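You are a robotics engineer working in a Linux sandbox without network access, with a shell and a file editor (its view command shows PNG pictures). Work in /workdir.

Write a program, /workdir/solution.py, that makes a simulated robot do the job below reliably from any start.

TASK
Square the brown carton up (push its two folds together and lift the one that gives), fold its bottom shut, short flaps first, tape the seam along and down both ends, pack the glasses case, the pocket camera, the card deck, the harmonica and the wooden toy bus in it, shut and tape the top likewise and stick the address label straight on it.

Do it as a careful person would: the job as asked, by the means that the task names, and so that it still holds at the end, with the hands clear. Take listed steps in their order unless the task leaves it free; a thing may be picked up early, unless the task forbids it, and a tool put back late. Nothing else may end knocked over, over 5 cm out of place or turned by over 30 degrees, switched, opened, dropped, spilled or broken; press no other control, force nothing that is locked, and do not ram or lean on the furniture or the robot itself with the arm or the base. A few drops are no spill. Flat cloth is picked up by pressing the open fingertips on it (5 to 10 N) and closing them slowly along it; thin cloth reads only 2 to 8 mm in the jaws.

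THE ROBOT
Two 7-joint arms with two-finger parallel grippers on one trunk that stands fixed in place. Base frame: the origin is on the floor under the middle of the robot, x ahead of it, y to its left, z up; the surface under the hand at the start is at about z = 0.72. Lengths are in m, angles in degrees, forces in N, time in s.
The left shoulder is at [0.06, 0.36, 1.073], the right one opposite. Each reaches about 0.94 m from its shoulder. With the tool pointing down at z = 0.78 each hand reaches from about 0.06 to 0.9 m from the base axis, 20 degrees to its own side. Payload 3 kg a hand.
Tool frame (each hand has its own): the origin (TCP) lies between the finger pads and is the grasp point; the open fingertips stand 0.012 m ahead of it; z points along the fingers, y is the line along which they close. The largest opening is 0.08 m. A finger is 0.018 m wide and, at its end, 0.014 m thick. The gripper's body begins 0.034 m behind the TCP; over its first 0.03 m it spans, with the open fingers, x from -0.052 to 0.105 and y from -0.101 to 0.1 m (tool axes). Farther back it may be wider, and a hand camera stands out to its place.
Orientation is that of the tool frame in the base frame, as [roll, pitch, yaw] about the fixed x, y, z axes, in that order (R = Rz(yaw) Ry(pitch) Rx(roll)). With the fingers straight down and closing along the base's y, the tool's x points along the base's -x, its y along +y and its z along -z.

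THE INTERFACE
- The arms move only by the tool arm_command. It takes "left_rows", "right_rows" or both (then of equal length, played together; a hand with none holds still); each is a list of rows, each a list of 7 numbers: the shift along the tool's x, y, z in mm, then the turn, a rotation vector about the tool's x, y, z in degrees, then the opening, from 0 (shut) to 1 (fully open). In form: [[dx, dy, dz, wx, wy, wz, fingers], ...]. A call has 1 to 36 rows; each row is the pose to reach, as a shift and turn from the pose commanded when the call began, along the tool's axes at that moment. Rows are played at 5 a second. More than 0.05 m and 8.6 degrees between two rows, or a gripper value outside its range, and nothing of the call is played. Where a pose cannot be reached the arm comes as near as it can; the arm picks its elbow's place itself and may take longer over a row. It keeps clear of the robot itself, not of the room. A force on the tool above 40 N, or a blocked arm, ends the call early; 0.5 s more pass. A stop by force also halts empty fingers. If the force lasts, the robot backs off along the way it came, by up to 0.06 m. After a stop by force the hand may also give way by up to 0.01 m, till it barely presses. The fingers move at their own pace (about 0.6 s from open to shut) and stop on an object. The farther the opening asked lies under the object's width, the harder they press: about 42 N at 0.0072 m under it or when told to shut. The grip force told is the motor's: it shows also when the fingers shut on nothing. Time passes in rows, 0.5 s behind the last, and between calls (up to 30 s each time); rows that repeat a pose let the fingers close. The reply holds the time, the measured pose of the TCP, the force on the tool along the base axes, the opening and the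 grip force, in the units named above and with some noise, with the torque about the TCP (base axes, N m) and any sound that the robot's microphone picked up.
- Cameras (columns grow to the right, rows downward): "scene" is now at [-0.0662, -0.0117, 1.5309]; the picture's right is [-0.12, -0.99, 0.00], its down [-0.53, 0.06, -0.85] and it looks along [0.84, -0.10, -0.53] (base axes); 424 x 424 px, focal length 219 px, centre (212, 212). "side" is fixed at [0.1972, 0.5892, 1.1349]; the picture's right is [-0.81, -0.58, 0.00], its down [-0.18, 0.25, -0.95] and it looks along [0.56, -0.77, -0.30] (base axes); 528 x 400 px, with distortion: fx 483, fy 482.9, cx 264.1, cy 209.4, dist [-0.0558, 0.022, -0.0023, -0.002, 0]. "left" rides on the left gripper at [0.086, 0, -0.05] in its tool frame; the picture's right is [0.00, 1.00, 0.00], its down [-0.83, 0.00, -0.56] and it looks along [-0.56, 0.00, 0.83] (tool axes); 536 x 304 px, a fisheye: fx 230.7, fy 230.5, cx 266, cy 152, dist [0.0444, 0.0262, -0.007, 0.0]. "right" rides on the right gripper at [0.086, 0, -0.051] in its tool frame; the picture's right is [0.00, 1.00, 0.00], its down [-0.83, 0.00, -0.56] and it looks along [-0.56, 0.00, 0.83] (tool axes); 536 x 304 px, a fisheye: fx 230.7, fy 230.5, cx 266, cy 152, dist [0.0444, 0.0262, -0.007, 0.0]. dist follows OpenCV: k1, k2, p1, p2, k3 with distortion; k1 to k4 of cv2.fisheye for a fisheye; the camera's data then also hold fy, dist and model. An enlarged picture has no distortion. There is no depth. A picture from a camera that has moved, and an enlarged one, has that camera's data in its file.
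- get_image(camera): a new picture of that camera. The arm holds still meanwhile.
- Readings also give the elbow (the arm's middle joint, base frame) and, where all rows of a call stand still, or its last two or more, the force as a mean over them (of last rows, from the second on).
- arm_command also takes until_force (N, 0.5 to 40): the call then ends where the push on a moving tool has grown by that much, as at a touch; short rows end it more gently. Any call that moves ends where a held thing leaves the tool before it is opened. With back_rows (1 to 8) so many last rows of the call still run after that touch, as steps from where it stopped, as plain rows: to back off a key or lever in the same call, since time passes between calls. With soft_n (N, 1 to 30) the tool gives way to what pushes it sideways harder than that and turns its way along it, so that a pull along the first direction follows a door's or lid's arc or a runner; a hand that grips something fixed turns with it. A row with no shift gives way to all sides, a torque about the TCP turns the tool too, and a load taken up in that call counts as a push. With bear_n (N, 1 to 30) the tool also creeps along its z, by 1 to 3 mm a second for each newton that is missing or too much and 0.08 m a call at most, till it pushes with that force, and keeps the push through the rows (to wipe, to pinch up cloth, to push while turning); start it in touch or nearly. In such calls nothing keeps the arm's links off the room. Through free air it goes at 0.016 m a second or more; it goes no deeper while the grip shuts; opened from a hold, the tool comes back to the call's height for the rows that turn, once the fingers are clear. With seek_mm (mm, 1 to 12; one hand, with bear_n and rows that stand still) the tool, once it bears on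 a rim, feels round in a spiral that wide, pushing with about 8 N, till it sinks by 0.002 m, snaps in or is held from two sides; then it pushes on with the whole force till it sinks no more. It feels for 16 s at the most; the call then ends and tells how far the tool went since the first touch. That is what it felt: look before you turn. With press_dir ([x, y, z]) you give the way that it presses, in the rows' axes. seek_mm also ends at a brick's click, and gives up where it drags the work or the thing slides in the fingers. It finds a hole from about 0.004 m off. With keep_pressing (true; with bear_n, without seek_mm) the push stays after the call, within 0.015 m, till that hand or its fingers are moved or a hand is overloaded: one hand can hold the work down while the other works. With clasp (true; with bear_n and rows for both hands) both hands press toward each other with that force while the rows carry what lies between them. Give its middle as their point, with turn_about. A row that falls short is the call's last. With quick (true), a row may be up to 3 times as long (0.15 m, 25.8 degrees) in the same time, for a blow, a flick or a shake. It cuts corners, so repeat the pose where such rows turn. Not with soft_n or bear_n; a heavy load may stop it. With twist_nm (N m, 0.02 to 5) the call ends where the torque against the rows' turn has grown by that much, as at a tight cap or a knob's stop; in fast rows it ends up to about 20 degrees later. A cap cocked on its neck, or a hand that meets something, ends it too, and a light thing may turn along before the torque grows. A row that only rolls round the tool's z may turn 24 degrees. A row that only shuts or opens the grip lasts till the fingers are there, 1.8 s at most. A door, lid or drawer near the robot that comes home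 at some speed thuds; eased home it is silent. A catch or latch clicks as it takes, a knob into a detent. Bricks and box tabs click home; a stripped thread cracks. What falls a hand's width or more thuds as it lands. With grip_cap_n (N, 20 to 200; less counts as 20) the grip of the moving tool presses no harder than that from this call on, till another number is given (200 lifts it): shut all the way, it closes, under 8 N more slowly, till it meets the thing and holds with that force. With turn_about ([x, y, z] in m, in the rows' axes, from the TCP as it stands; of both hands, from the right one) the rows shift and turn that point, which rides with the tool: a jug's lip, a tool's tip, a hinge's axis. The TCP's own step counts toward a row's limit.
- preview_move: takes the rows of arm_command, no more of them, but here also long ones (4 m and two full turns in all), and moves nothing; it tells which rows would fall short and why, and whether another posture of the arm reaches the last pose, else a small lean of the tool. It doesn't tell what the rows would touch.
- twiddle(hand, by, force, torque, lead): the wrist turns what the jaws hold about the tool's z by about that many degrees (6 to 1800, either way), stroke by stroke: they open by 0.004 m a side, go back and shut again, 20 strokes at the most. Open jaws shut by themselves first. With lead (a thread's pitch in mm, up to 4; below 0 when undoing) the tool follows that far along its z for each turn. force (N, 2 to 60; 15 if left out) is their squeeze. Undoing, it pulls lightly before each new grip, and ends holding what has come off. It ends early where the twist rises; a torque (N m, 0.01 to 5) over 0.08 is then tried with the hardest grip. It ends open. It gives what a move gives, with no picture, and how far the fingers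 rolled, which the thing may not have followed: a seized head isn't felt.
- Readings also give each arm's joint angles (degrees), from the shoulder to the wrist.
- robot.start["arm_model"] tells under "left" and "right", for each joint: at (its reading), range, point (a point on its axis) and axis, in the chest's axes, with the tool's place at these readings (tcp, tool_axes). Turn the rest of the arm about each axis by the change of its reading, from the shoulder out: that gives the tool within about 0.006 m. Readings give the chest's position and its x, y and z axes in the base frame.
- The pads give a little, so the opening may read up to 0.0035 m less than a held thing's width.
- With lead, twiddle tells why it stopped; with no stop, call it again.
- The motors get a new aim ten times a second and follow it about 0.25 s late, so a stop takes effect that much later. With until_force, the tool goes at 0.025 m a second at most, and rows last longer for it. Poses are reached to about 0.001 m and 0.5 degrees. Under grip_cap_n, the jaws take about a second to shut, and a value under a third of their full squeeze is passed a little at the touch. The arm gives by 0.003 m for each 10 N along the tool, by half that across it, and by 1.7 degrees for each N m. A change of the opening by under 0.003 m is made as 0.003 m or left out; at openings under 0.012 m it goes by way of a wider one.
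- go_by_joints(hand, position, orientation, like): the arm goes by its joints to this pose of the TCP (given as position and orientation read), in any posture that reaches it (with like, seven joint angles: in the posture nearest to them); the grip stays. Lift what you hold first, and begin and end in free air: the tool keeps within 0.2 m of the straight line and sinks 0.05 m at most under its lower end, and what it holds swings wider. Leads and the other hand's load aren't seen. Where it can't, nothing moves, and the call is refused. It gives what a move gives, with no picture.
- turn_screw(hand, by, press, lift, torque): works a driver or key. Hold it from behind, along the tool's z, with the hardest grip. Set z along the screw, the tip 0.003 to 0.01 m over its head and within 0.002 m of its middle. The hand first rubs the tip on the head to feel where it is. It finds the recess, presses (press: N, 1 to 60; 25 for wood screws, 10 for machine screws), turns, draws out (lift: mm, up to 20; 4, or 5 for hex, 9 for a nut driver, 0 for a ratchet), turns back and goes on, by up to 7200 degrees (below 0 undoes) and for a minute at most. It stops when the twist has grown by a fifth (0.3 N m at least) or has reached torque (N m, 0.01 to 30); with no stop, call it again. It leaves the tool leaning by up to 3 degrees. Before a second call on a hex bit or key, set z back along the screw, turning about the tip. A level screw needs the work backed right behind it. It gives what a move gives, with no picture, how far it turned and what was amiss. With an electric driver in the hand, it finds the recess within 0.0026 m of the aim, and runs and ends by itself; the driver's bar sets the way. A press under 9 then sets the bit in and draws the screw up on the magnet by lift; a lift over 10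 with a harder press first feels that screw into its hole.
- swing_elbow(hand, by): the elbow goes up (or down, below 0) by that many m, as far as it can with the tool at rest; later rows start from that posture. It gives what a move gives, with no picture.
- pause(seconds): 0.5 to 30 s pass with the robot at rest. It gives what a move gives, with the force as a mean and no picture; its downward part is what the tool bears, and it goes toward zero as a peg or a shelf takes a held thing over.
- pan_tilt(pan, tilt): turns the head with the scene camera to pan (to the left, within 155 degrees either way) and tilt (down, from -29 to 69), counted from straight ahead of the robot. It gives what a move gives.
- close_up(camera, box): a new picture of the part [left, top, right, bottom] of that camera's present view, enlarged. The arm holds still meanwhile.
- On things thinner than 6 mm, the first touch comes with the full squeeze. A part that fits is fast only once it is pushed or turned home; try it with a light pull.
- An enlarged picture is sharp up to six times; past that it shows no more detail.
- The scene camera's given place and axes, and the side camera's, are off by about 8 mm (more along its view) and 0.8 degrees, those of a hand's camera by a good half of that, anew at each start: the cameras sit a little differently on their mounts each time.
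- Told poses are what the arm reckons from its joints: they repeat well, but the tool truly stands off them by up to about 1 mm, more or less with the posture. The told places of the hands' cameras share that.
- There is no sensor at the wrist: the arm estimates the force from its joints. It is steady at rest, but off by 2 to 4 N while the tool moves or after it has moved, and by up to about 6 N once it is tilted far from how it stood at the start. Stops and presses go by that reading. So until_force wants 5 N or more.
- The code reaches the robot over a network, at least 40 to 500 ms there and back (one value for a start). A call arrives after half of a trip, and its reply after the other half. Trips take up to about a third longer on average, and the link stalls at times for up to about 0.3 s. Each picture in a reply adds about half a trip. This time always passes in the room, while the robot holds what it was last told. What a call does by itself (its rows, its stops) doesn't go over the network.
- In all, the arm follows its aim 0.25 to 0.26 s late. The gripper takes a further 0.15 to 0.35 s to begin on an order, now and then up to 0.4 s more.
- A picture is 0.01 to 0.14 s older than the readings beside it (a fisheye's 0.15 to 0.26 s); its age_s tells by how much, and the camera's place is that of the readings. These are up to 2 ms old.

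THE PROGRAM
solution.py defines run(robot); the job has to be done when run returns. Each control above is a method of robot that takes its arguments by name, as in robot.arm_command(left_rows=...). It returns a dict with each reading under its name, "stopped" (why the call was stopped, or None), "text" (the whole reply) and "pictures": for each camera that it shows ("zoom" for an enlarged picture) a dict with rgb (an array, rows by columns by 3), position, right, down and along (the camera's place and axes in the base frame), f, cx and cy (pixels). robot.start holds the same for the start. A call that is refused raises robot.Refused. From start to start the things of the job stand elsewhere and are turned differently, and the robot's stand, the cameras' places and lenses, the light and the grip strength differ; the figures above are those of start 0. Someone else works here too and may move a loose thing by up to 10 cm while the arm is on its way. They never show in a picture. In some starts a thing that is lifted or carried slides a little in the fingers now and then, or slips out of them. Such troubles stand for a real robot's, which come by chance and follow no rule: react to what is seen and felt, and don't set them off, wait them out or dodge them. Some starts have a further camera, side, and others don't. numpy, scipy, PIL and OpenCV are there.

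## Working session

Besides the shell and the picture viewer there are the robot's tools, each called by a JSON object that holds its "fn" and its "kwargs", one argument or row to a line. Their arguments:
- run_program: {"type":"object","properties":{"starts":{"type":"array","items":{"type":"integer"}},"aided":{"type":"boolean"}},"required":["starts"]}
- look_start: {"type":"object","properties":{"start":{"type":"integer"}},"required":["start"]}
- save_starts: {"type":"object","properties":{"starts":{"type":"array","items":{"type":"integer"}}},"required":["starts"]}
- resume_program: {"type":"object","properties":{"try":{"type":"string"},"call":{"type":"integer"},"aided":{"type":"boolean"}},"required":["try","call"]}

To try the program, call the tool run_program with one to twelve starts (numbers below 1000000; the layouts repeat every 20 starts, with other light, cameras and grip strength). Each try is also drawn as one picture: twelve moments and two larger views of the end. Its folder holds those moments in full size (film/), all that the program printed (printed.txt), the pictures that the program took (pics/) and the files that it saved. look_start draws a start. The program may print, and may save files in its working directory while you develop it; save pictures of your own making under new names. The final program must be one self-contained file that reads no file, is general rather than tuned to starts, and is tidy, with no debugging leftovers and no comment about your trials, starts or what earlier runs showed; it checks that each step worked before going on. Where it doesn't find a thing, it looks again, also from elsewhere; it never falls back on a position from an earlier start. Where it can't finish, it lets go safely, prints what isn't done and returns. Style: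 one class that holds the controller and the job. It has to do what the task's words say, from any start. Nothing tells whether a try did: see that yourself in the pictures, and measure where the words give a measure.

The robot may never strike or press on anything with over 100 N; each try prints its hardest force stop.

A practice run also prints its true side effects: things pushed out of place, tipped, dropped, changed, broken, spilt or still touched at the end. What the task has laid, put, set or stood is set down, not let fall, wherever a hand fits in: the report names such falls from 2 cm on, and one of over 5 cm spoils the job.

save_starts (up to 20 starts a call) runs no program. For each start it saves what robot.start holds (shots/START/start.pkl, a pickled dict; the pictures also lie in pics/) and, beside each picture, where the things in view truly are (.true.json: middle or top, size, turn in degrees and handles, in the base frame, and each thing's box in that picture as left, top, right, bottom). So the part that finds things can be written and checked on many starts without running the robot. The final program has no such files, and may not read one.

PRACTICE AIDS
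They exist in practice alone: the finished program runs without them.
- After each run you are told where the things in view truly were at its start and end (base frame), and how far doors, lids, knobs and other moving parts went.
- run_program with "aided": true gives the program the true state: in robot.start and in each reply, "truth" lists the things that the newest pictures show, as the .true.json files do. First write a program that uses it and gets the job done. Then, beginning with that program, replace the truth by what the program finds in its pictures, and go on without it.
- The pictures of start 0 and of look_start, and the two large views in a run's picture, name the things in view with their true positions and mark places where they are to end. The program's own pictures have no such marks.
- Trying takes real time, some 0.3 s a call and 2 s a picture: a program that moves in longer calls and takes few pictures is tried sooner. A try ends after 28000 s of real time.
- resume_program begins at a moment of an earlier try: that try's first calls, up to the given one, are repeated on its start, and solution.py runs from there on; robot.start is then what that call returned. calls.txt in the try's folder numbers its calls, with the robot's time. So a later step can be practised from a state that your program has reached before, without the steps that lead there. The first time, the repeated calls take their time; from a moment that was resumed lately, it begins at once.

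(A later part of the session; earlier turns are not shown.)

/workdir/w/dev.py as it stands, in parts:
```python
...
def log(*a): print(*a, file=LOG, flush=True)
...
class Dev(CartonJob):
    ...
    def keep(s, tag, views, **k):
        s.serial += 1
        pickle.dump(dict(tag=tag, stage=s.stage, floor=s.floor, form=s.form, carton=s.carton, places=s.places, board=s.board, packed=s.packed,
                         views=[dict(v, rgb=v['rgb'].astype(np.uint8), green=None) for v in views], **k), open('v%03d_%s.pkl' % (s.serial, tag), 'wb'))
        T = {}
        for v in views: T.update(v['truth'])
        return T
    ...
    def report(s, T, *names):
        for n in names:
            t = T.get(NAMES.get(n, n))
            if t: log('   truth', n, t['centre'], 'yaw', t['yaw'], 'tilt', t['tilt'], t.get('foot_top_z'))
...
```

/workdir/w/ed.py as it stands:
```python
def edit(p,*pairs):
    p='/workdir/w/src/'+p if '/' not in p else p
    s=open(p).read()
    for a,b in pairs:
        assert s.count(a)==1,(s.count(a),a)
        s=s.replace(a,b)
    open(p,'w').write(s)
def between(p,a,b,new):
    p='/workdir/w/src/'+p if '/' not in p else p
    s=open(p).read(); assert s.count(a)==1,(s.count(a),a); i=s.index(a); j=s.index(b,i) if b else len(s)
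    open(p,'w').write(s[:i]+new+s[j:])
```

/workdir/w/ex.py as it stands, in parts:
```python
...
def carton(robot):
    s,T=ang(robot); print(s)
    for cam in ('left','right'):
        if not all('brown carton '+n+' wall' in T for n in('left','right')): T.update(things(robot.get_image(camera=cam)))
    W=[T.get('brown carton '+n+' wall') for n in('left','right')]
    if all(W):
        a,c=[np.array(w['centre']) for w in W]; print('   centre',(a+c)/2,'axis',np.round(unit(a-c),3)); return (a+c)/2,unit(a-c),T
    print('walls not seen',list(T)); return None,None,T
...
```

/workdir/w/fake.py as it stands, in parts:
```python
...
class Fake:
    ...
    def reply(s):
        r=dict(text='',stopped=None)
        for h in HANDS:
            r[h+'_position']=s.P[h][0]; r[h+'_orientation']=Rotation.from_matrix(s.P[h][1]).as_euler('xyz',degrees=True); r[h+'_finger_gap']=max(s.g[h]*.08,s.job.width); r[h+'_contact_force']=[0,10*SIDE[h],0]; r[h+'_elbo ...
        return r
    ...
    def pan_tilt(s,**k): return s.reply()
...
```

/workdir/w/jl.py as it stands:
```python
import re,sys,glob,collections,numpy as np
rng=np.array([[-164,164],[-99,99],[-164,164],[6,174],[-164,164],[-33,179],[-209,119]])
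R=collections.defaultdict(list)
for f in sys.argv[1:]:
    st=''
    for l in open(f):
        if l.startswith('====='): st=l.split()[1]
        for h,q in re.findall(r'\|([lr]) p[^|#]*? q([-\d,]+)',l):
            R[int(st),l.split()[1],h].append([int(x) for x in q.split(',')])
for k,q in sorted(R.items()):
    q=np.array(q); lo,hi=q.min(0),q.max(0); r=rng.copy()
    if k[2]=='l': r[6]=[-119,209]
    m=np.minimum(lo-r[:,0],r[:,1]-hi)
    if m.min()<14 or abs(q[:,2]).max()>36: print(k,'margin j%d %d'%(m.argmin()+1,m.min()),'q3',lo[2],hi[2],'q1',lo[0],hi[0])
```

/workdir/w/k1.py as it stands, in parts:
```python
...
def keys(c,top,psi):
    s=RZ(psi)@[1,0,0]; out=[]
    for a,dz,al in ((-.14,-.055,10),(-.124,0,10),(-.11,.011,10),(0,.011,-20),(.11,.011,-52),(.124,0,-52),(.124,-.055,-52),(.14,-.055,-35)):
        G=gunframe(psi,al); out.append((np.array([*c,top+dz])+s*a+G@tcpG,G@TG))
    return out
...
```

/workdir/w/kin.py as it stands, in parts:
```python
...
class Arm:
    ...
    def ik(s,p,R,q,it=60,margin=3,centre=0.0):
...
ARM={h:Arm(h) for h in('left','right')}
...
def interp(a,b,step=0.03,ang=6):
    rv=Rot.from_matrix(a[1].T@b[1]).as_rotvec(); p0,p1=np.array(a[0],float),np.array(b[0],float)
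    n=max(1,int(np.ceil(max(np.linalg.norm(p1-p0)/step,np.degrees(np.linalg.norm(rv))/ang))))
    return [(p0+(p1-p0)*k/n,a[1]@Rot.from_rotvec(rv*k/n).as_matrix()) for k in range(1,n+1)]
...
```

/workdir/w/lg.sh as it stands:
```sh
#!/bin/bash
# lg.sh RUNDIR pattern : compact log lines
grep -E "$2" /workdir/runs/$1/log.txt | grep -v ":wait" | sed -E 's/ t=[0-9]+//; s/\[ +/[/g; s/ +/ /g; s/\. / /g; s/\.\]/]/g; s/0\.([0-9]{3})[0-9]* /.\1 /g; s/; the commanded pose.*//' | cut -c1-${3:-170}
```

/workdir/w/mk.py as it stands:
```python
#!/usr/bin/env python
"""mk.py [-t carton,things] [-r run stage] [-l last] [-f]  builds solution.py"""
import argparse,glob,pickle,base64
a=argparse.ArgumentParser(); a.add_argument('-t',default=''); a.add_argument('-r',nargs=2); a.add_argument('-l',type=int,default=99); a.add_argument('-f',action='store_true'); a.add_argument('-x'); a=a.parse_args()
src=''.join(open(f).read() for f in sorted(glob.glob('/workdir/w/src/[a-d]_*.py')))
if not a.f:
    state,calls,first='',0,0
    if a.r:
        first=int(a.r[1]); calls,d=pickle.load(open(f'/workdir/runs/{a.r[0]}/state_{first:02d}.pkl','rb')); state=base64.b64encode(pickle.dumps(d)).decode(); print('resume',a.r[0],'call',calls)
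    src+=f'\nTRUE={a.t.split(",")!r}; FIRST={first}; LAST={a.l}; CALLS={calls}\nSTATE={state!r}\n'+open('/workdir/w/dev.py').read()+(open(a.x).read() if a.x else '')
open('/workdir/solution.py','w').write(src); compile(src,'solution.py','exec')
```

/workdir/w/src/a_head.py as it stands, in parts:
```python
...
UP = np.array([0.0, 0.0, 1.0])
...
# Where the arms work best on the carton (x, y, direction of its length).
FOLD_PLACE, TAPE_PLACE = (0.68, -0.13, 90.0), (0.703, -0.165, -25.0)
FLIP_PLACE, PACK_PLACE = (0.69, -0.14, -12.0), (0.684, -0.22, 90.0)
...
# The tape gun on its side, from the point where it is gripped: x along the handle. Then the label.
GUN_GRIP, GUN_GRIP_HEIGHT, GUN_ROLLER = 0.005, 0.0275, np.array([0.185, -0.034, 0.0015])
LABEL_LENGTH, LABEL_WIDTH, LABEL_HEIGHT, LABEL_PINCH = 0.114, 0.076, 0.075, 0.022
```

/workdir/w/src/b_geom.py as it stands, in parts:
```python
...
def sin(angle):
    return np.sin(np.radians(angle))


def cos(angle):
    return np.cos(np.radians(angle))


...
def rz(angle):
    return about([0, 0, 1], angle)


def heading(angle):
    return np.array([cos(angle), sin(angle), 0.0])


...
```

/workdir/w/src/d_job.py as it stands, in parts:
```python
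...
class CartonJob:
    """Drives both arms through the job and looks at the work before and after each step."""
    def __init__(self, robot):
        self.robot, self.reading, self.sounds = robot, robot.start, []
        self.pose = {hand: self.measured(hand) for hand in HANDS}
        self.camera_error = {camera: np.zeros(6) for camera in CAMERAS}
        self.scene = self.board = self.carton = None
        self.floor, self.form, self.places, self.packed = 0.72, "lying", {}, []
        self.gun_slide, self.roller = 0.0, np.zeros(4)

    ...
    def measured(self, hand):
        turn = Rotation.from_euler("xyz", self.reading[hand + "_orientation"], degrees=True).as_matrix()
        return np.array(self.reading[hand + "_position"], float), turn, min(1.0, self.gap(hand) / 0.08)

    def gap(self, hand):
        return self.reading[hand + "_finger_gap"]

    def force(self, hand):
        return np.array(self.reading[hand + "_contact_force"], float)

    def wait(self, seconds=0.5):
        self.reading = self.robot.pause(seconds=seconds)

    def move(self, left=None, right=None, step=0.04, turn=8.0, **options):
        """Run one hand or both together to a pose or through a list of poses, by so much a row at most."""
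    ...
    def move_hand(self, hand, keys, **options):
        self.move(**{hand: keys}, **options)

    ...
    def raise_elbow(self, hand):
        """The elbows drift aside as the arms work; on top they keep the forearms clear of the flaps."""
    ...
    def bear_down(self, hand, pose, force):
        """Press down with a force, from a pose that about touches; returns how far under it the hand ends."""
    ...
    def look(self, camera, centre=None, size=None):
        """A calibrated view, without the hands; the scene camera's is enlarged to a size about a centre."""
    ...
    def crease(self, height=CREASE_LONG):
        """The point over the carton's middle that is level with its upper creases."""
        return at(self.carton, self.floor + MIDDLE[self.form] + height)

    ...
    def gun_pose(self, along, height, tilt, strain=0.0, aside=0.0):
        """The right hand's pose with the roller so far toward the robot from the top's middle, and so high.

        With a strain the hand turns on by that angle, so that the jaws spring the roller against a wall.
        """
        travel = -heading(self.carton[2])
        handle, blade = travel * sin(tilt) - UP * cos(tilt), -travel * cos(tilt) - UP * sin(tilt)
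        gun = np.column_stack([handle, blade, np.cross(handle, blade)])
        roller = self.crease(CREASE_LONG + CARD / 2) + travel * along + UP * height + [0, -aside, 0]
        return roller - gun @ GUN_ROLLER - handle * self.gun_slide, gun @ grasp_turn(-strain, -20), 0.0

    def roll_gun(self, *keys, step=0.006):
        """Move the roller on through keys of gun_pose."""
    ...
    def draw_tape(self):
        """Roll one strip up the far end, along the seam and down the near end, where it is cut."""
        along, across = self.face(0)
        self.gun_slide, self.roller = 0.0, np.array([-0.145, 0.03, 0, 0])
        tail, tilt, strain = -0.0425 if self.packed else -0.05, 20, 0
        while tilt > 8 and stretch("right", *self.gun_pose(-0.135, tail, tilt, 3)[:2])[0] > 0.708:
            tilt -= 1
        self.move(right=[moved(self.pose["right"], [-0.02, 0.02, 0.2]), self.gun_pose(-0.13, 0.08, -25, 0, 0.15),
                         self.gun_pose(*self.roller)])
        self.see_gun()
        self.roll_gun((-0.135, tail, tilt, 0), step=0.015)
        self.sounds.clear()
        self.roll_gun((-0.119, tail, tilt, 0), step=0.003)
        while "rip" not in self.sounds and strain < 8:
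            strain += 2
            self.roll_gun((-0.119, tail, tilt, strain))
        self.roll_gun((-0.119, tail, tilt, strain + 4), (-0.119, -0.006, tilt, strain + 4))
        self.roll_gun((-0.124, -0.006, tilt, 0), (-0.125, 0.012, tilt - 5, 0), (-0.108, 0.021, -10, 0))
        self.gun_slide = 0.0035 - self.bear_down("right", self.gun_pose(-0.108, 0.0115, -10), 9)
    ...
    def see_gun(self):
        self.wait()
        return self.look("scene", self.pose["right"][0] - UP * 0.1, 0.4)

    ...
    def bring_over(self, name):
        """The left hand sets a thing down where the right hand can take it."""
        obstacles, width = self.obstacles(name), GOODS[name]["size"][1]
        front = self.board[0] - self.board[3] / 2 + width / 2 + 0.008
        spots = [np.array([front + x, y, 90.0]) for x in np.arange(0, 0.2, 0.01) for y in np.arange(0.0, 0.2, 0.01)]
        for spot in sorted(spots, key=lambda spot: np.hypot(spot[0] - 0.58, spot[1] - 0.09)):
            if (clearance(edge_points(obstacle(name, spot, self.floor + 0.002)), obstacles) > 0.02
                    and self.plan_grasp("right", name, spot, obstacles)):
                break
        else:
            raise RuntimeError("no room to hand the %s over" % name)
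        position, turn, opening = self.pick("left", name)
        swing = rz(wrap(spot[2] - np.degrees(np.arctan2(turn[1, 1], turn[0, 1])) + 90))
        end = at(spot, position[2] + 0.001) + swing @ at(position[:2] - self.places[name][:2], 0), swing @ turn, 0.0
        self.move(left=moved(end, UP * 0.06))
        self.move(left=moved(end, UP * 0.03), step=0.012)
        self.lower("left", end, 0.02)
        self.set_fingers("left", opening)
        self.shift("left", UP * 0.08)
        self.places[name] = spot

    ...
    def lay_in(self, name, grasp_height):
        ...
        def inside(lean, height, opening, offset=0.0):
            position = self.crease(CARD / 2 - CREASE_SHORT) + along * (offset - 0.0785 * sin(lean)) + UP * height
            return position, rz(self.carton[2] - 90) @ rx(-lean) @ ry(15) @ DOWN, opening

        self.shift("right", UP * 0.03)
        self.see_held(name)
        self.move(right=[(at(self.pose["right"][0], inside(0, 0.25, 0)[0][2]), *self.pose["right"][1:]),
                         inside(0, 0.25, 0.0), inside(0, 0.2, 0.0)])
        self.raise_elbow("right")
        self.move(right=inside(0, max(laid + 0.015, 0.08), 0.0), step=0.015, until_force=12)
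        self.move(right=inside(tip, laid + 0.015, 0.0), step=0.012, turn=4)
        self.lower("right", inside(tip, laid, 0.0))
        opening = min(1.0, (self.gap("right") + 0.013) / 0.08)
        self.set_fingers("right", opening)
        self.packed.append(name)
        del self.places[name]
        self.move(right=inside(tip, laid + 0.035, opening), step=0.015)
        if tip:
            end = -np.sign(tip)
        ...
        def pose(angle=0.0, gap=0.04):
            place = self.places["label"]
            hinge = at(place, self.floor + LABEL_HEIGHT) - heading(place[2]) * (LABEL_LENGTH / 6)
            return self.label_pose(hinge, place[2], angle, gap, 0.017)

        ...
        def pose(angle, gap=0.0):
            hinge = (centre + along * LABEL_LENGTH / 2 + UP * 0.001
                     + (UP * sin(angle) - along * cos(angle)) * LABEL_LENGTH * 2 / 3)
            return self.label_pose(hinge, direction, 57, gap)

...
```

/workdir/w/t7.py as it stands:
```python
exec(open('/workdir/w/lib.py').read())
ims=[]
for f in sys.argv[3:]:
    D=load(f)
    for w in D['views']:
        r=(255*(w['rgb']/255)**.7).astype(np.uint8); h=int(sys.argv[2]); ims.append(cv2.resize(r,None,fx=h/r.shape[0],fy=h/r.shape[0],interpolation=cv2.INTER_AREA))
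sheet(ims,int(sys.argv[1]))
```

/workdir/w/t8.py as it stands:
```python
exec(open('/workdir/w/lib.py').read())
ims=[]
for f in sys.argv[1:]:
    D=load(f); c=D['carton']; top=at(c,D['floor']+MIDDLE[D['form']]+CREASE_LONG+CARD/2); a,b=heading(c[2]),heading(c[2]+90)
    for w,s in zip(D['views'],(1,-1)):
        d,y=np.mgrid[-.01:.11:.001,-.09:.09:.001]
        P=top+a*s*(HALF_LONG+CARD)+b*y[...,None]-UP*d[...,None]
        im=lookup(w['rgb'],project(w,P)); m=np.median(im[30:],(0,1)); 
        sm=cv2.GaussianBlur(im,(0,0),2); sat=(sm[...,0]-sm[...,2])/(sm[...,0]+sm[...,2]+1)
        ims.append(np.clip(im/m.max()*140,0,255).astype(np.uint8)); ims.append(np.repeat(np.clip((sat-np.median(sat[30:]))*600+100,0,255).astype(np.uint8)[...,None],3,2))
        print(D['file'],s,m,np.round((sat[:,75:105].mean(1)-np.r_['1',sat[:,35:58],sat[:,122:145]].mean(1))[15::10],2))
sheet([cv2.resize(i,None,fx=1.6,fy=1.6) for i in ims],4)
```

```bash
cd /workdir && cat > /tmp/e.py <<'E'
exec(open('/workdir/w/ed.py').read())
edit('a_head.py',('(0.703, -0.165, -25.0)','(0.685, -0.185, -21.0)'),
 ('GUN_GRIP, GUN_GRIP_HEIGHT, GUN_ROLLER = 0.005, 0.0275, np.array([0.185, -0.034, 0.0015])\n',
  'GUN_GRIP, GUN_GRIP_HEIGHT, GUN_ROLLER = 0.005, 0.0275, np.array([0.185, -0.034, 0.0015])\nGUN_NEAR_HEADING = -16.5\n'))
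edit('d_job.py',
('''        With a strain the hand turns on by that angle, so that the jaws spring the roller against a wall.
        """
        travel = -heading(self.carton[2])
        handle, blade = travel * sin(tilt) - UP * cos(tilt), -travel * cos(tilt) - UP * sin(tilt)
        gun = np.column_stack([handle, blade, np.cross(handle, blade)])
        roller =''','''        With a strain the hand turns on by that angle, so that the jaws spring the roller against a wall.
        At the ends the gun stands a few degrees askew, which keeps the arm's joints off their limits.
        """
        travel = -heading(self.carton[2])
        handle, blade = travel * sin(tilt) - UP * cos(tilt), -travel * cos(tilt) - UP * sin(tilt)
        skew = np.interp(tilt, [-55, -25, -10, 8], [max(GUN_NEAR_HEADING - self.carton[2], 0), 0, 0, self.far_skew])
        gun = rz(skew) @ np.column_stack([handle, blade, np.cross(handle, blade)])
        along += np.sign(along) * 0.022 * abs(sin(skew))
        roller ='''),
('self.gun_slide, self.roller = 0.0, np.zeros(4)','self.gun_slide, self.far_skew, self.roller = 0.0, 0.0, np.zeros(4)'),
('self.gun_slide, self.roller = 0.0, np.array([-0.145, 0.03, 0, 0])','self.gun_slide, self.far_skew, self.roller = 0.0, 0.0, np.array([-0.145, 0.03, 0, 0])'),
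('''            tilt -= 1
''','''            self.far_skew, tilt = (self.far_skew - 1, tilt) if self.far_skew > -5 else (self.far_skew, tilt - 1)
'''),
('''        self.see_gun()
        self.move(right=self.gun_pose(0.08, 0.09, -35, 0, 0.15))''','''        self.raise_elbow("right")
        self.see_gun()
        self.move(right=self.gun_pose(0.08, 0.09, -35, 0, 0.15))'''),
('np.array([front + x, y, 90.0])','np.array([front + x, y, 100.0])'),
('front = self.board[0] - self.board[3] / 2 + width / 2 + 0.008','front = self.board[0] - self.board[3] / 2 + width / 2 + 0.012'),
)
E
python /tmp/e.py && cat w/fake.py | head -70 && python w/mk.py -t carton,things && cd w && timeout 500 python fake.py 3 | cut -c1-170 | tail -30
```

```text
# kinematic dry run of the job with perfect beliefs
import sys; sys.path.insert(0,'/workdir/w')
import kin
exec(open('/workdir/w/lib.py').read())
import traceback,json
class Fake:
    class Refused(Exception): pass
    def __init__(s,n):
        st=pickle.load(open(f'/workdir/shots/{n}/start.pkl','rb')); s.start=st; s.t=0
        s.q={h:np.array(st[h+'_joint angles']) for h in HANDS}; s.g={h:1. for h in HANDS}
        s.P={h:(np.array(st[h+'_position']),Rotation.from_euler('xyz',st[h+'_orientation'],degrees=True).as_matrix()) for h in HANDS}
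    def reply(s):
        r=dict(text='',stopped=None)
        for h in HANDS:
            r[h+'_position']=s.P[h][0]; r[h+'_orientation']=Rotation.from_matrix(s.P[h][1]).as_euler('xyz',degrees=True); r[h+'_finger_gap']=max(s.g[h]*.08,s.job.width); r[h+'_contact_force']=[0,10*SIDE[h],0]; r[h+'_elbow']=[0,0,1.4]
        return r
    def pause(s,seconds): s.t+=seconds; return s.reply()
    def pan_tilt(s,**k): return s.reply()
    def arm_command(s,left_rows=None,right_rows=None,**k):
        who=[f for f in traceback.extract_stack()[:-1] if f.name not in ('play','move','move_hand','move_together','shift','wait','set_fingers','<lambda>')][-1]
        rows=dict(left=left_rows,right=right_rows); P0=dict(s.P); n=len(left_rows or right_rows); s.t+=n*.2+.7; bad={}; hh=1; ob=1
        for i in range(n):
            for h in HANDS:
                if rows[h]:
                    r=np.array(rows[h][i]); p=P0[h][0]+P0[h][1]@r[:3]/1000; R=P0[h][1]@about(r[3:6],1); assert 0<=r[6]<=1
                    assert np.linalg.norm(p-s.P[h][0])<.05 and np.degrees(Rotation.from_matrix(R.T@s.P[h][1]).magnitude())<8.6
                    s.P[h]=(p,R); s.g[h]=r[6]; s.q[h],ep,er=kin.ARM[h].ik(p,R,s.q[h],centre=.1,it=20)
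                    st=stretch(h,p,R)[0]; y=split_turn(h,R)[3]+30*SIDE[h]
                    if ep>.002 or er>1 or st>.706 or abs(y)>160 or abs(s.q[h][5])<8: bad[h]='%s err %.0fmm %.0fdeg stretch %.3f yaw %.0f q %s'%(np.round(p,3),ep*1e3,er,st,y,np.round(s.q[h]))
                    if s.job.places and who.name not in('pick','peel_label','take_gun','put_gun_back','bring_over','lay_in'):
                        ob=min(ob,clearance(edge_points(placed(hand_solids(s.g[h]),p,R)),[x for n_,pl in s.job.places.items() for x in obstacle(n_,pl,.729) if n_!='tape gun' or who.name not in('draw_tape','roll_gun')]))
            if np.linalg.norm(s.P['left'][0]-s.P['right'][0])<.4:
                hh=min(hh,clearance(edge_points(placed(hand_solids(s.g['left']),*s.P['left'])),placed(hand_solids(s.g['right']),*s.P['right'])))
        if bad or hh<.025 or ob<.008: print('  ',who.name,who.lineno,bad or '','hands %.3f'%hh if hh<.025 else '','obst %.3f'%ob if ob<.008 else '')
        return s.reply()
class Dry(CartonJob):
    width=0
    def look(s,*a): return dict(green=np.zeros((2,2)))
    def survey(s):
        global find_board
        T={}
        for c in CAMERAS: T.update(things(json.load(open(f"/workdir/shots/{s.n}/pics/000_{c}.true.json"))))
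        s.T=T; b=T['green work board']; find_board=lambda *a:np.array([*b['centre'][:2],0,.38,.94]); super().survey()
    def study(s,v):
        exec(open('/workdir/w/dev.py').read().split('class Dev')[0].replace("open('log.txt', 'w')",'sys.stdout'),globals())
        s.floor=.729; T1={}
        for c in CAMERAS: T1.update(things(json.load(open(f"/workdir/shots/1/pics/000_{c}.true.json"))))
        b=s.T['green work board']; M=rz(wrap(b['yaw'],0,90)); f=lambda x,y,a:np.r_[(np.array(b['centre'])+M@[x-.735,y+.21,0])[:2],a+wrap(b['yaw'],0,90)]
        s.places={'glasses case':f(.87,.12,90),'pocket camera':f(.77,.195,90),'card deck':f(.77,.074,90),'harmonica':f(.66,.12,90),'toy bus':f(.695,-.465,90),'tape gun':f(.68,-.622,0),'label':f(.825,-.475,0)}
        s.carton=np.r_[f(.705,-.19,0),2,0,0,0,0]
    def judge_carton(s,v): pass
    def touch_floor(s): pass
    def find(s,*a): return True
    def take_gun(s): s.width=.022; r=super().take_gun(); s.width=0; return r
    def pick(s,h,n):
        s.width=GOODS[n]['size'][1]; r=super().pick(h,n); s.width=0; print('   pick',h,n,np.round(r[0],3),np.round(split_turn(h,r[1])),'stretch %.3f'%stretch(h,*r[:2])[0]); return r
    def see_held_carton(s):
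        s.reading['left_contact_force']=[0,0,20]; super().see_held_carton()
    def steps(s):
        return [(n,lambda n=n,f=f:(print('==',n,int(s.robot.t)) if V else 0,f())) for n,f in super().steps()]
V=len(sys.argv)<3
for n in sys.argv[1:]:
    print('START',n); r=Fake(n); j=Dry(r); j.n=n; r.job=j; j.run(); print(r.t)
START 3
== find the work 0
== square the carton up 18Traceback (most recent call last):
  File "/workdir/w/fake.py", line 63, in <module>
    print('START',n); r=Fake(n); j=Dry(r); j.n=n; r.job=j; j.run(); print(r.t)
                                                           ~~~~~^^
  File "/workdir/w/src/d_job.py", line 39, in run
    step()
    ~~~~^^
  File "/workdir/w/fake.py", line 60, in <lambda>
    return [(n,lambda n=n,f=f:(print('==',n,int(s.robot.t)) if V else 0,f())) for n,f in super().steps()]
                                                                        ~^^
  File "/workdir/w/src/d_job.py", line 271, in square_up
    self.see_carton()
    ~~~~~~~~~~~~~~~^^
  File "/workdir/w/src/d_job.py", line 249, in see_carton
    self.raise_elbow(hand)
    ~~~~~~~~~~~~~~~~^^^^^^
  File "/workdir/w/src/d_job.py", line 130, in raise_elbow
    joints = np.array(self.reading[hand + "_joint angles"], float)
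                      ~~~~~~~~~~~~^^^^^^^^^^^^^^^^^^^^^^^^
KeyError: 'left_joint angles'
```

```bash
cd /workdir && cat > /tmp/e.py <<'E'
exec(open('/workdir/w/ed.py').read())
edit('/workdir/w/fake.py',("r[h+'_elbow']=[0,0,1.4]","r[h+'_elbow']=[0,0,1.4]; r[h+'_joint angles']=s.q[h]"),
("    def pan_tilt(s","    def go_by_joints(s,hand,like,**k): s.q[hand]=kin.ARM[hand].ik(*s.P[hand],np.array(like))[0]; return s.reply()\n    def pan_tilt(s"),
("or abs(s.q[h][5])<8:","or abs(s.q[h][4])>156 or s.q[h][3]>169 or s.q[h][6]>114 or s.q[h][1]<-28:"),
("    def touch_floor","    def bear_down(s,h,p,f): s.move_hand(h,p); return .0035\n    def touch_floor"))
E
python /tmp/e.py; cd w && timeout 550 python fake.py 3 | cut -c1-170 | grep -v "^==" | tail -40
```

```text
START 3
   press_long_flaps 472  hands 0.022 
   press_long_flaps 474  hands 0.022 
   roll_gun 549 {'right': '[ 0.885 -0.265  1.025] err 0mm 0deg stretch 0.690 yaw -161 q [-3. 57. -4. 55. 79. 75. 97.]'}  
   roll_gun 549 {'right': '[ 0.885 -0.265  1.025] err 0mm 0deg stretch 0.692 yaw -162 q [-4. 57. -4. 54. 79. 76. 99.]'}  
   roll_gun 549 {'right': '[ 0.885 -0.265  1.025] err 0mm 0deg stretch 0.694 yaw -164 q [ -4.  58.  -4.  53.  79.  77. 102.]'}  
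   roll_gun 549 {'right': '[ 0.885 -0.265  1.069] err 0mm 0deg stretch 0.700 yaw -167 q [ -3.  57.  -6.  49.  80.  81. 110.]'}  
   roll_gun 549 {'right': '[ 0.888 -0.267  1.069] err 0mm 0deg stretch 0.695 yaw -160 q [ -2.  55.  -7.  52.  80.  77. 100.]'}  
   draw_tape 575  hands 0.015 
   roll_gun 549 {'right': '[ 0.49  -0.111  1.174] err 0mm 0deg stretch 0.296 yaw -115 q [ 55. -31. -24. 146. 104.  20.  18.]'}  
   draw_tape 585 {'right': '[ 0.537 -0.279  1.174] err 0mm 0deg stretch 0.328 yaw -115 q [ 26. -29. -28. 146.  79.  48.  28.]'}  
   lower 123   obst -0.015
   roll 343   obst 0.002
   roll 344   obst 0.002
   pick left card deck [0.79  0.041 0.75 ] [-15.  -3.   0.  87.] stretch 0.691
   pick right card deck [0.595 0.09  0.748] [ 15.   3.  -0. -80.] stretch 0.601
   pick left pocket camera [0.794 0.162 0.748] [-15.   1.   0.  88.] stretch 0.674
   pick right pocket camera [0.593 0.09  0.748] [ 15.   3.  -0. -80.] stretch 0.599
   pick 671 {'left': '[0.892 0.097 0.758] err 0mm 0deg stretch 0.713 yaw 137 q [17. 86. -7. 34. 64. 37. 81.]'}  
   pick 672 {'left': '[0.892 0.097 0.758] err 0mm 0deg stretch 0.713 yaw 137 q [15. 86. -0. 34. 56. 35. 82.]'}  
   pick 673 {'left': '[0.892 0.097 0.782] err 0mm 0deg stretch 0.707 yaw 137 q [15. 80. -1. 42. 58. 35. 80.]'}  
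   pick left glasses case [0.892 0.097 0.758] [-38. -26.   0. 107.] stretch 0.713
   pick right glasses case [0.593 0.09  0.749] [ 15.   3.  -0. -80.] stretch 0.599
   pick right toy bus [ 0.696 -0.495  0.761] [ 15. -20.   0. -89.] stretch 0.529
   pick right harmonica [0.682 0.09  0.747] [ 15.  -1.   0. -92.] stretch 0.662
   press_long_flaps 472  hands 0.022 
   press_long_flaps 474  hands 0.022 
   roll_gun 549 {'right': '[ 0.885 -0.265  0.953] err 0mm 0deg stretch 0.692 yaw -161 q [-5. 63.  0. 54. 77. 73. 93.]'}  
   roll_gun 549 {'right': '[ 0.885 -0.265  0.953] err 0mm 0deg stretch 0.695 yaw -162 q [-5. 63.  0. 52. 77. 74. 95.]'}  
   roll_gun 549 {'right': '[ 0.885 -0.265  0.953] err 0mm 0deg stretch 0.697 yaw -164 q [-5. 64.  0. 51. 77. 75. 97.]'}  
   roll_gun 549 {'right': '[ 0.885 -0.265  0.99 ] err 0mm 0deg stretch 0.699 yaw -167 q [ -5.  62.  -2.  50.  79.  78. 104.]'}  
   roll_gun 549 {'right': '[ 0.888 -0.267  0.99 ] err 0mm 0deg stretch 0.693 yaw -160 q [-4. 60. -3. 53. 79. 74. 94.]'}  
   draw_tape 575  hands 0.015 
   lower 123   obst -0.015
   lay_label 803  hands 0.016 
   bear_down 53 {'left': '[ 0.731 -0.125  0.847] err 0mm 0deg stretch 0.709 yaw 104 q [24. 76.  1. 42. 70. 71. 68.]'} hands 0.016 
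   lay_label 805  hands 0.016 
   lay_label 806  hands 0.020 
The carton is packed, taped and labelled.
909.1999999999997
```

```bash
cd /workdir && python w/mk.py -t carton,things -r 076_start11 4 -l 7
```

```text
resume 076_start11 call 75
```

{"fn": "resume_program", "kwargs": {
  "try": "076_start11",
  "call": 75,
  "aided": true
}}

```text
start 11: the program ran to its end; ended at 370 s after 100 calls; force stops 0; side effects: none; picture: runs/077_start11/film.png
truly, at the start (base frame, m): brown carton middle [0.72, -0.096, 0.731], turned -92.0 degrees; glasses case middle [0.894, 0.127, 0.746], turned -92.0 degrees; brown carton inside top [0.675, -0.095, 0.812], turned -92.0 degrees; pocket camera middle [0.797, 0.206, 0.743], turned -92.0 degrees; card deck middle [0.792, 0.085, 0.738], turned -92.0 degrees; harmonica middle [0.684, 0.135, 0.739], turned -92.0 degrees; wooden toy bus middle [0.696, -0.451, 0.746], turned -92.0 degrees; address label middle [0.826, -0.466, 0.804], turned -92.0 degrees; brown carton back bottom flap middle [0.623, -0.253, 0.74], turned to 0.0 degrees (shut 90.0, open 0.0); brown carton right bottom flap middle [0.625, -0.283, 0.734], turned to -0.0 degrees (shut 90.0, open 0.0); brown carton back wall middle [0.714, -0.256, 0.74], turned to 178.0 degrees (shut 90.0, open 0.0); green work board middle [0.746, -0.198, 0.724], turned -92.0 degrees; brown carton front bottom flap middle [0.629, -0.093, 0.731], turned to 0.0 degrees (shut 90.0, open 0.0); brown carton back top flap middle [0.805, -0.26, 0.74], turned to 0.0 degrees (shut 90.0, open 0.0); brown carton left bottom flap middle [0.634, -0.063, 0.737], turned to 0.0 degrees (shut 90.0, open 0.0); brown carton left wall middle [0.721, -0.066, 0.737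], turned to 2.0 degrees (shut 90.0, open 0.0)
truly, at the end (base frame, m): brown carton middle [0.673, -0.219, 0.781], turned 169.0 degrees; glasses case middle [0.894, 0.127, 0.746], turned -92.0 degrees; brown carton inside top [0.689, -0.139, 0.737], turned 169.0 degrees; pocket camera middle [0.797, 0.206, 0.743], turned -92.0 degrees; card deck middle [0.792, 0.085, 0.738], turned -92.0 degrees; harmonica middle [0.684, 0.135, 0.739], turned -92.0 degrees; wooden toy bus middle [0.696, -0.451, 0.746], turned -92.0 degrees; address label middle [0.826, -0.466, 0.804], turned -92.0 degrees; brown carton front top flap middle [0.673, -0.219, 0.873], turned to 1.1 degrees (shut 90.0, open 0.0); brown carton back top flap middle [0.709, -0.06, 0.873], turned to 0.2 degrees (shut 90.0, open 0.0); brown carton right top flap middle [0.582, -0.118, 0.869], turned to 0.0 degrees (shut 90.0, open 0.0); brown carton left top flap middle [0.801, -0.161, 0.869], turned to -0.0 degrees (shut 90.0, open 0.0); brown carton back wall middle [0.71, -0.06, 0.781], turned to 88.5 degrees (shut 90.0, open 0.0); brown carton right wall middle [0.582, -0.117, 0.781], turned to 91.5 degrees (shut 90.0, open 0.0); brown carton left wall middle [0.801, -0.161, 0.781], turned to 91.5 degrees (shut 90.0, open 0.0); brown carton front bottom flap middle [0.681, -0.179, 0.731], turned to 90.2 degrees (shut 90.0, open 0.0)
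truly, parts that move: brown carton back bottom flap turns from 90 (shut) to 0 (open) degrees: 0 at the start, 0 to 90.3 on the way, 90.2 at the end; brown carton right bottom flap turns from 90 (shut) to 0 (open) degrees: -0 at the start, -0 to 144.8 on the way, 90 at the end; brown carton back wall turns from 90 (shut) to 0 (open) degrees: 178 at the start, 45.7 to 178 on the way, 88.5 at the end; brown carton front bottom flap turns from 90 (shut) to 0 (open) degrees: 0 at the start, -2.7 to 90.3 on the way, 90.2 at the end; brown carton back top flap turns from 90 (shut) to 0 (open) degrees: 0 at the start, 0 to 1.6 on the way, 0.2 at the end; brown carton left bottom flap turns from 90 (shut) to 0 (open) degrees: 0 at the start, 0 to 143.3 on the way, 90 at the end; brown carton left wall turns from 90 (shut) to 0 (open) degrees: 2 at the start, 2 to 134.3 on the way, 91.5 at the end; top bedroom chest drawer slides from 0 (shut) to 313 (open) mm: 0 at the start, 0 to 0 on the way, 0 at the end
The carton is packed, taped and labelled.
```

```bash
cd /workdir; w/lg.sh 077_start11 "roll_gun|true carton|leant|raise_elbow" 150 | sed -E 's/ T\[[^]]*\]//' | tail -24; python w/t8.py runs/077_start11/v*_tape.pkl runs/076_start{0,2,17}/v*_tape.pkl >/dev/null
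```

```text
 true carton inverted [.687 -.186 159.0544 87.9764 -0.1 87.9 0 86.9 ]
 true carton inverted [.683 -.192 -18.2726 91.506 90.3 90.1 90.3 90 ]
117 roll_gun |r p[.898 -.270 1.0273] F[-2 -2 -3] g.022 q-5,61,1,46,73,74,96
118 roll_gun |r p[.885 -.266 1.0276] F[3 -4 -3] g.022 q-5,55,1,56,74,72,91 ## heard: rip
119 roll_gun |r p[.884 -.266 1.071 ] F[1 -4 -4] g.023 q-6,53,1,53,73,74,99 ## heard: rip
120 roll_gun |r p[.787 -.224 1.1218] F[0 -4 -2] g.022 q-2,24,2,93,80,62,58
125 roll_gun |r p[.694 -.194 1.1138] F[1 -3 7] g.022 q-1,9,4,114,86,58,50 ## heard: rip, rip, rip
135 roll_gun |r p[.537 -.142 1.1063] F[1 -3 7] g.022 q4,-15,9,144,104,48,25 ## heard: rip, rip, rip
136 roll_gun |r p[.404 -.102 1.0015] F[-0 -1 -1] g.022 q6,-21,23,169,149,60,-48
137 roll_gun |r p[.410 -.105 1.0012] F[-5 0 -1] g.023 q5,-19,23,169,148,62,-54 ## heard: rip
138 roll_gun |r p[.410 -.106 0.9585] F[-5 0 -1] g.023 q3,-8,23,168,149,69,-62 ## heard: rip
139 roll_gun |r p[.401 -.102 0.9641] F[0 -3 -3] g.023 q5,-12,23,169,149,65,-53
140 roll_gun |r p[.485 -.126 1.1747] F[-1 -2 -4] g.023 q11,-30,9,150,103,42,27 ## heard: snap
 true carton inverted [.684 -.191 -18.1925 91.5268 90.3 90 90.2 90 ]
 true carton upright [.691 -.139 -11.3602 88.2604 0.2 0 1.1 -0 ]
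```

View /workdir/w/v.png

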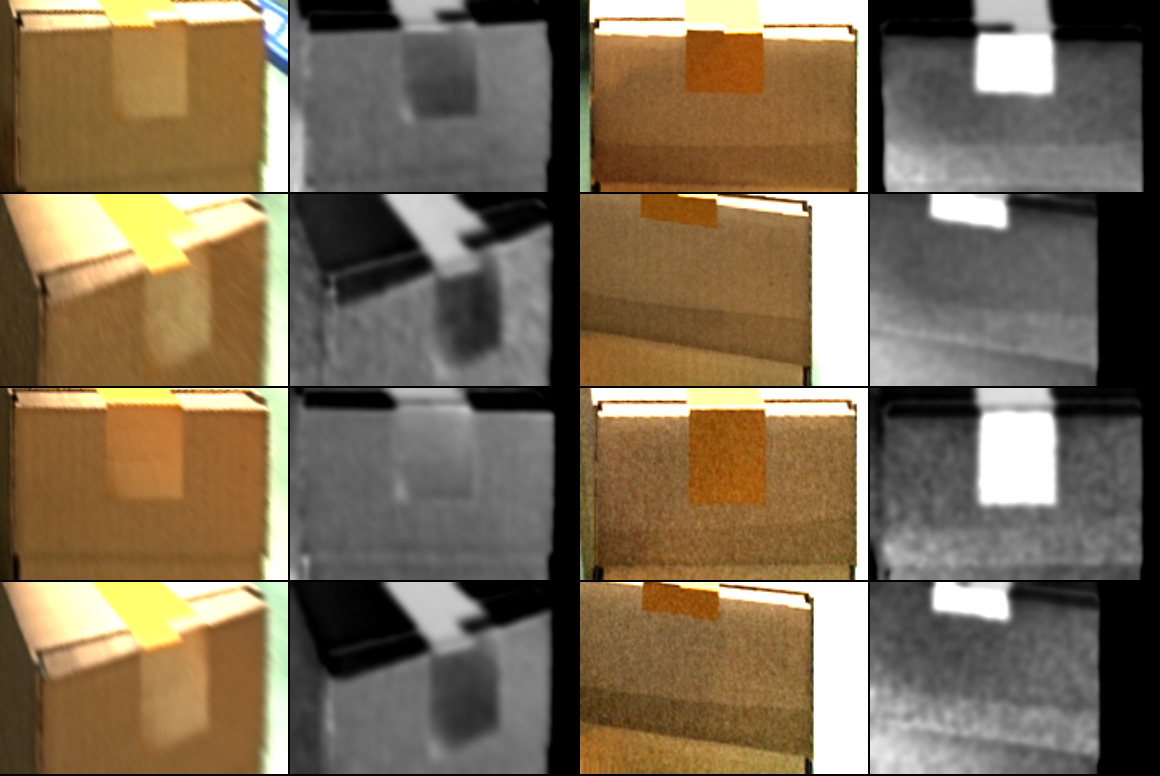

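```bash
cd /workdir && for s in 0 17 2; do echo == $s; awk '/^===== 6/,/^===== 8/' runs/076_start$s/log.txt | grep -E "true carton|gun in hand|bear_down|roll_gun" | grep -v ":wait" | sed -E 's/ t=[0-9]+//; s/\[ +/[/g; s/ +/ /g; s/ q[-0-9,]+//' | tail -17 | grep -v -E "p\[0.(50|88|89)" | cut -c1-130; grep -E "true carton" runs/076_start$s/log.txt | sed -n '4,5p'; done; python w/t7.py 3 380 runs/076_start17/v*_gun.pkl > /dev/null
```

```text
== 0
127 roll_gun |r p[0.7122 -0.1744 1.1131] F[2. -0. 7.] g0.0218 T[0.03 0.37 -0.19] ## heard: rip, rip, rip
 gun in hand [44. 17. 2.] slide -0.0007
131 bear_down |l p[0.7227 -0.1115 0.936 ] F[1. 1. 1.] g0.0718 T[0.12 0.03 -0.03]
132 bear_down |l p[0.7224 -0.1113 0.9275] F[1. -0. 2.] g0.0718 T[0.08 0. -0.07]
133 bear_down |l p[0.7227 -0.1112 0.9273] F[1. -1. 6.] g0.0718 T[0.13 0.05 -0.06]
134 bear_down |l p[0.7238 -0.1113 0.9271] F[1. -1. 10.] g0.0718 T[0.08 0.17 -0.1 ]
135 bear_down |l p[0.7234 -0.1112 0.9271] F[3. -1. 15.] g0.0718 T[0.19 0.27 -0.2 ]
136 bear_down |l p[0.7236 -0.1112 0.927 ] F[3. -1. 17.] g0.0718 T[0.17 0.31 -0.19]
137 roll_gun |r p[0.5577 -0.1164 1.1061] F[2. -1. 4.] g0.0218 T[0.24 0.04 -0.14] ## heard: rip, rip, rip
138 roll_gun |r p[0.4283 -0.0659 1.0022] F[2. 0. -4.] g0.0218 T[0.36 0.54 -0.26]
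139 roll_gun |r p[0.4378 -0.0692 1.0013] F[1. 1. -4.] g0.0218 T[0.29 0.59 -0.36] ## heard: rip
140 roll_gun |r p[0.4318 -0.0663 0.963 ] F[-14. 4. 8.] g0.0246 T[-0.37 -0.59 -0.15] ## heard: rip
141 roll_gun |r p[0.4273 -0.066 0.964 ] F[1. -0. -4.] g0.0218 T[0.35 0.53 -0.28]
 gun in hand [41. 17. 8.] slide -0.0007
 true carton inverted [0.709 -0.189 -13.9741 91.9772 90.3 90. 90.2 90. ]
 true carton upright [0.691 -0.1395 -11.6115 87.4905 -0.1 0. 1.5 -0. ]
   true carton inverted [ 0.6785 -0.1295 90.2558 89.3927  0.2    88.2     0.     86.9   ]
   true carton inverted [  0.705   -0.166  154.5807  88.5411   0.      88.1      0.      86.8   ]
== 17
126 roll_gun |r p[0.7142 -0.1781 1.1129] F[-2. 0. 5.] g0.0220 T[-0.06 -0.05 -0.36] ## heard: rip, rip, rip
 gun in hand [44. 17. 3.] slide 0.0002
130 bear_down |l p[0.7264 -0.1149 0.9352] F[-1. 2. -1.] g0.0720 T[-0.3 0.09 -0.12]
131 bear_down |l p[0.7262 -0.1147 0.9274] F[0. 2. 1.] g0.0720 T[-0.21 0.13 -0.14]
132 bear_down |l p[0.7263 -0.1146 0.9272] F[0. 2. 6.] g0.0720 T[-0.21 0.23 -0.14]
133 bear_down |l p[0.7267 -0.1146 0.9271] F[0. 2. 10.] g0.0720 T[-0.2 0.28 -0.13]
134 bear_down |l p[0.7269 -0.1147 0.927 ] F[0. 3. 14.] g0.0720 T[-0.23 0.39 -0.13]
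135 bear_down |l p[0.7268 -0.1146 0.927 ] F[1. 3. 15.] g0.0720 T[-0.24 0.44 -0.15]
136 roll_gun |r p[0.5615 -0.1152 1.1056] F[-4. 1. 6.] g0.0220 T[-0.36 -0.45 -0.58] ## heard: rip, rip, rip
137 roll_gun |r p[0.4328 -0.0623 1.0006] F[-4. 1. -2.] g0.0220 T[-0.14 0.52 -0.47]
138 roll_gun |r p[0.4413 -0.0652 1.0012] F[-4. 2. -2.] g0.0223 T[-0.22 0.45 -0.74] ## heard: rip
139 roll_gun |r p[0.4363 -0.0623 0.962 ] F[-20. 10. 10.] g0.0248 T[-0.73 -0.85 -0.69]
140 roll_gun |r p[0.4313 -0.0616 0.9632] F[-4. 2. -2.] g0.0230 T[-0.29 0.6 -0.67] ## heard: rip
141 roll_gun |r p[0.5104 -0.094 1.1739] F[-4. 2. -2.] g0.0223 T[-0.13 0.35 -0.56] ## heard: snap
 gun in hand [39. 16. 6.] slide 0.0002
 true carton inverted [0.7105 -0.1915 -15.2776 91.496 90.3 90. 90.2 90. ]
 true carton upright [0.692 -0.1395 -11.6115 88.1703 -0.2 0. 1.3 -0. ]
   true carton inverted [ 0.6805 -0.1325 90.2558 90.0957  0.3    88.2     0.     88.2   ]
   true carton inverted [  0.706   -0.1665 154.8125  88.1502   0.1     88.1      0.      88.1   ]
== 2
124 roll_gun |r p[0.7137 -0.1748 1.1147] F[4. -2. 1.] g0.0221 T[0.28 -0.09 0.27] ## heard: rip, rip, rip
 gun in hand [45. 17. 2.] slide 0.0025
128 bear_down |l p[0.7257 -0.111 0.935 ] F[2. 2. 1.] g0.0722 T[0.3 0.13 0.06]
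129 bear_down |l p[0.7265 -0.1112 0.9275] F[1. 2. 4.] g0.0722 T[0.26 0.02 0.12]
130 bear_down |l p[0.727 -0.1112 0.9275] F[1. 2. 9.] g0.0722 T[0.26 0.08 0.11]
131 bear_down |l p[0.7273 -0.1115 0.9274] F[1. 2. 12.] g0.0722 T[0.17 0.12 0.19]
132 bear_down |l p[0.7272 -0.1115 0.9273] F[2. 2. 15.] g0.0722 T[0.18 0.18 0.15]
133 bear_down |l p[0.7273 -0.1116 0.9273] F[2. 2. 17.] g0.0722 T[0.18 0.2 0.14]
134 roll_gun |r p[0.5597 -0.1119 1.1077] F[3. -1. 1.] g0.0221 T[0.12 -0.47 0.15] ## heard: rip, rip, rip
135 roll_gun |r p[0.4299 -0.0589 1.0026] F[1. -1. -5.] g0.0221 T[0.08 0.15 -0.05]
136 roll_gun |r p[0.4368 -0.0618 1.0015] F[-4. 1. -6.] g0.0235 T[0.35 0.56 0.03] ## heard: rip
137 roll_gun |r p[0.437 -0.0617 0.9589] F[-2. -1. -4.] g0.0235 T[0.15 0.61 0.33] ## heard: rip
138 roll_gun |r p[0.4289 -0.0588 0.9653] F[4. -1. -6.] g0.0235 T[0.22 0.13 0.18]
 gun in hand [46. 14. 3.] slide 0.0025
 true carton inverted [0.7035 -0.1705 -21.8491 89.8517 90.3 90. 90.2 90. ]
 true carton upright [0.6915 -0.1385 -10.5567 90.3459 -0.1 0. 1.1 -0. ]
   true carton inverted [ 0.68   -0.129  90.     89.3013  0.3    88.1     0.     87.5   ]
   true carton inverted [  0.7055  -0.166  155.1533  87.6572   0.1     88.       0.      87.4   ]
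```

View /workdir/w/v.png

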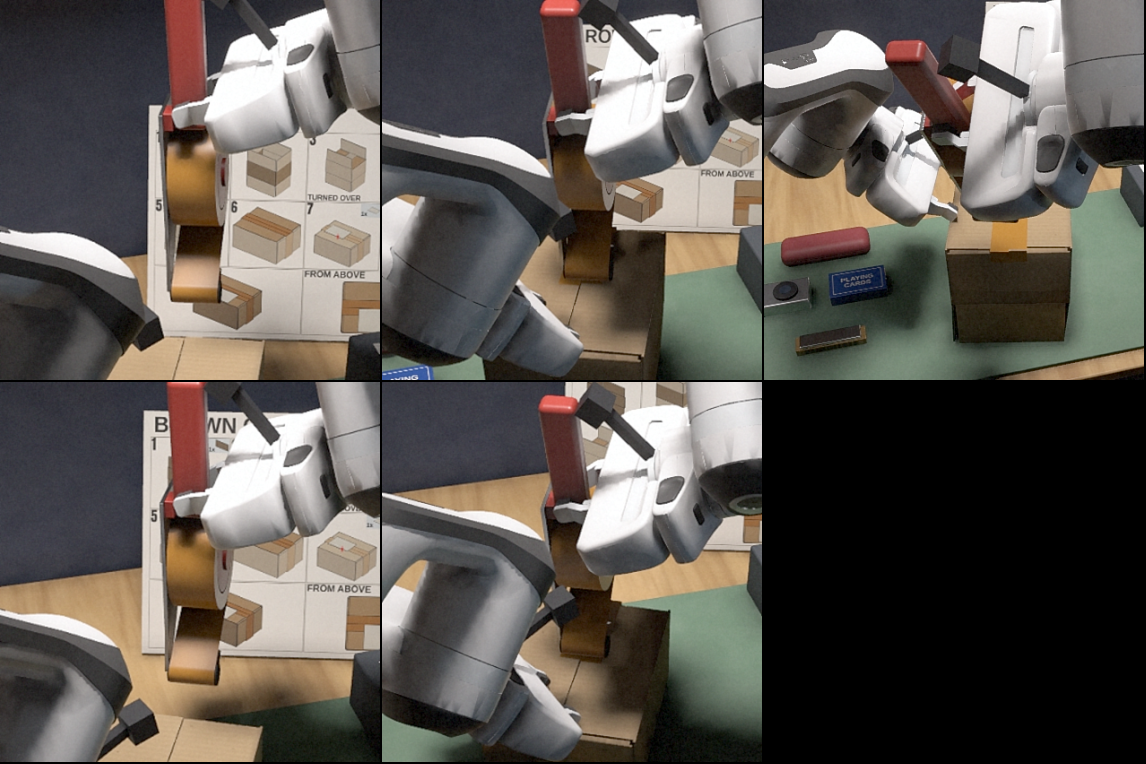

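```bash
cd /workdir && cat > w/x1.py <<'E'
GUN_NEAR_HEADING=-90
_rg=CartonJob.roll_gun
def rg(s,*keys,step=0.006):
    k=keys[-1]
    if k[0]>0.11 and k[1]<0.02:
        if k[1]<-0.04 and k[3]==-5: keys=[(k[0],h,k[2],k[3]) for h in (-.015,-.023,-.031,-.04,-.05)]
        for key in keys:
            _rg(s,key,step=step); s.wait()
            log('   key',key,'dev',np.round((s.measured('right')[0]-s.pose['right'][0])@rz(s.carton[2])*1e3,1),'F',np.round(s.force('right')@rz(s.carton[2]),1),'L',np.round(s.force('left')@rz(s.carton[2]),1),'gap',s.gap('right'),'T',np.round(s.reading['right_torque']@rz(s.carton[2]),2))
            if key[1]<0.001:
                v=[s.look('scene',s.crease()-heading(s.carton[2])*.11,.2),s.look('left')]; T=s.keep('x',v); s.report(T,'tape gun','brown carton')
    else: _rg(s,*keys,step=step)
Dev.roll_gun=rg
E
python w/mk.py -t carton,things -r 076_start17 6 -l 6 -x w/x1.py
```

```text
resume 076_start17 call 104
```

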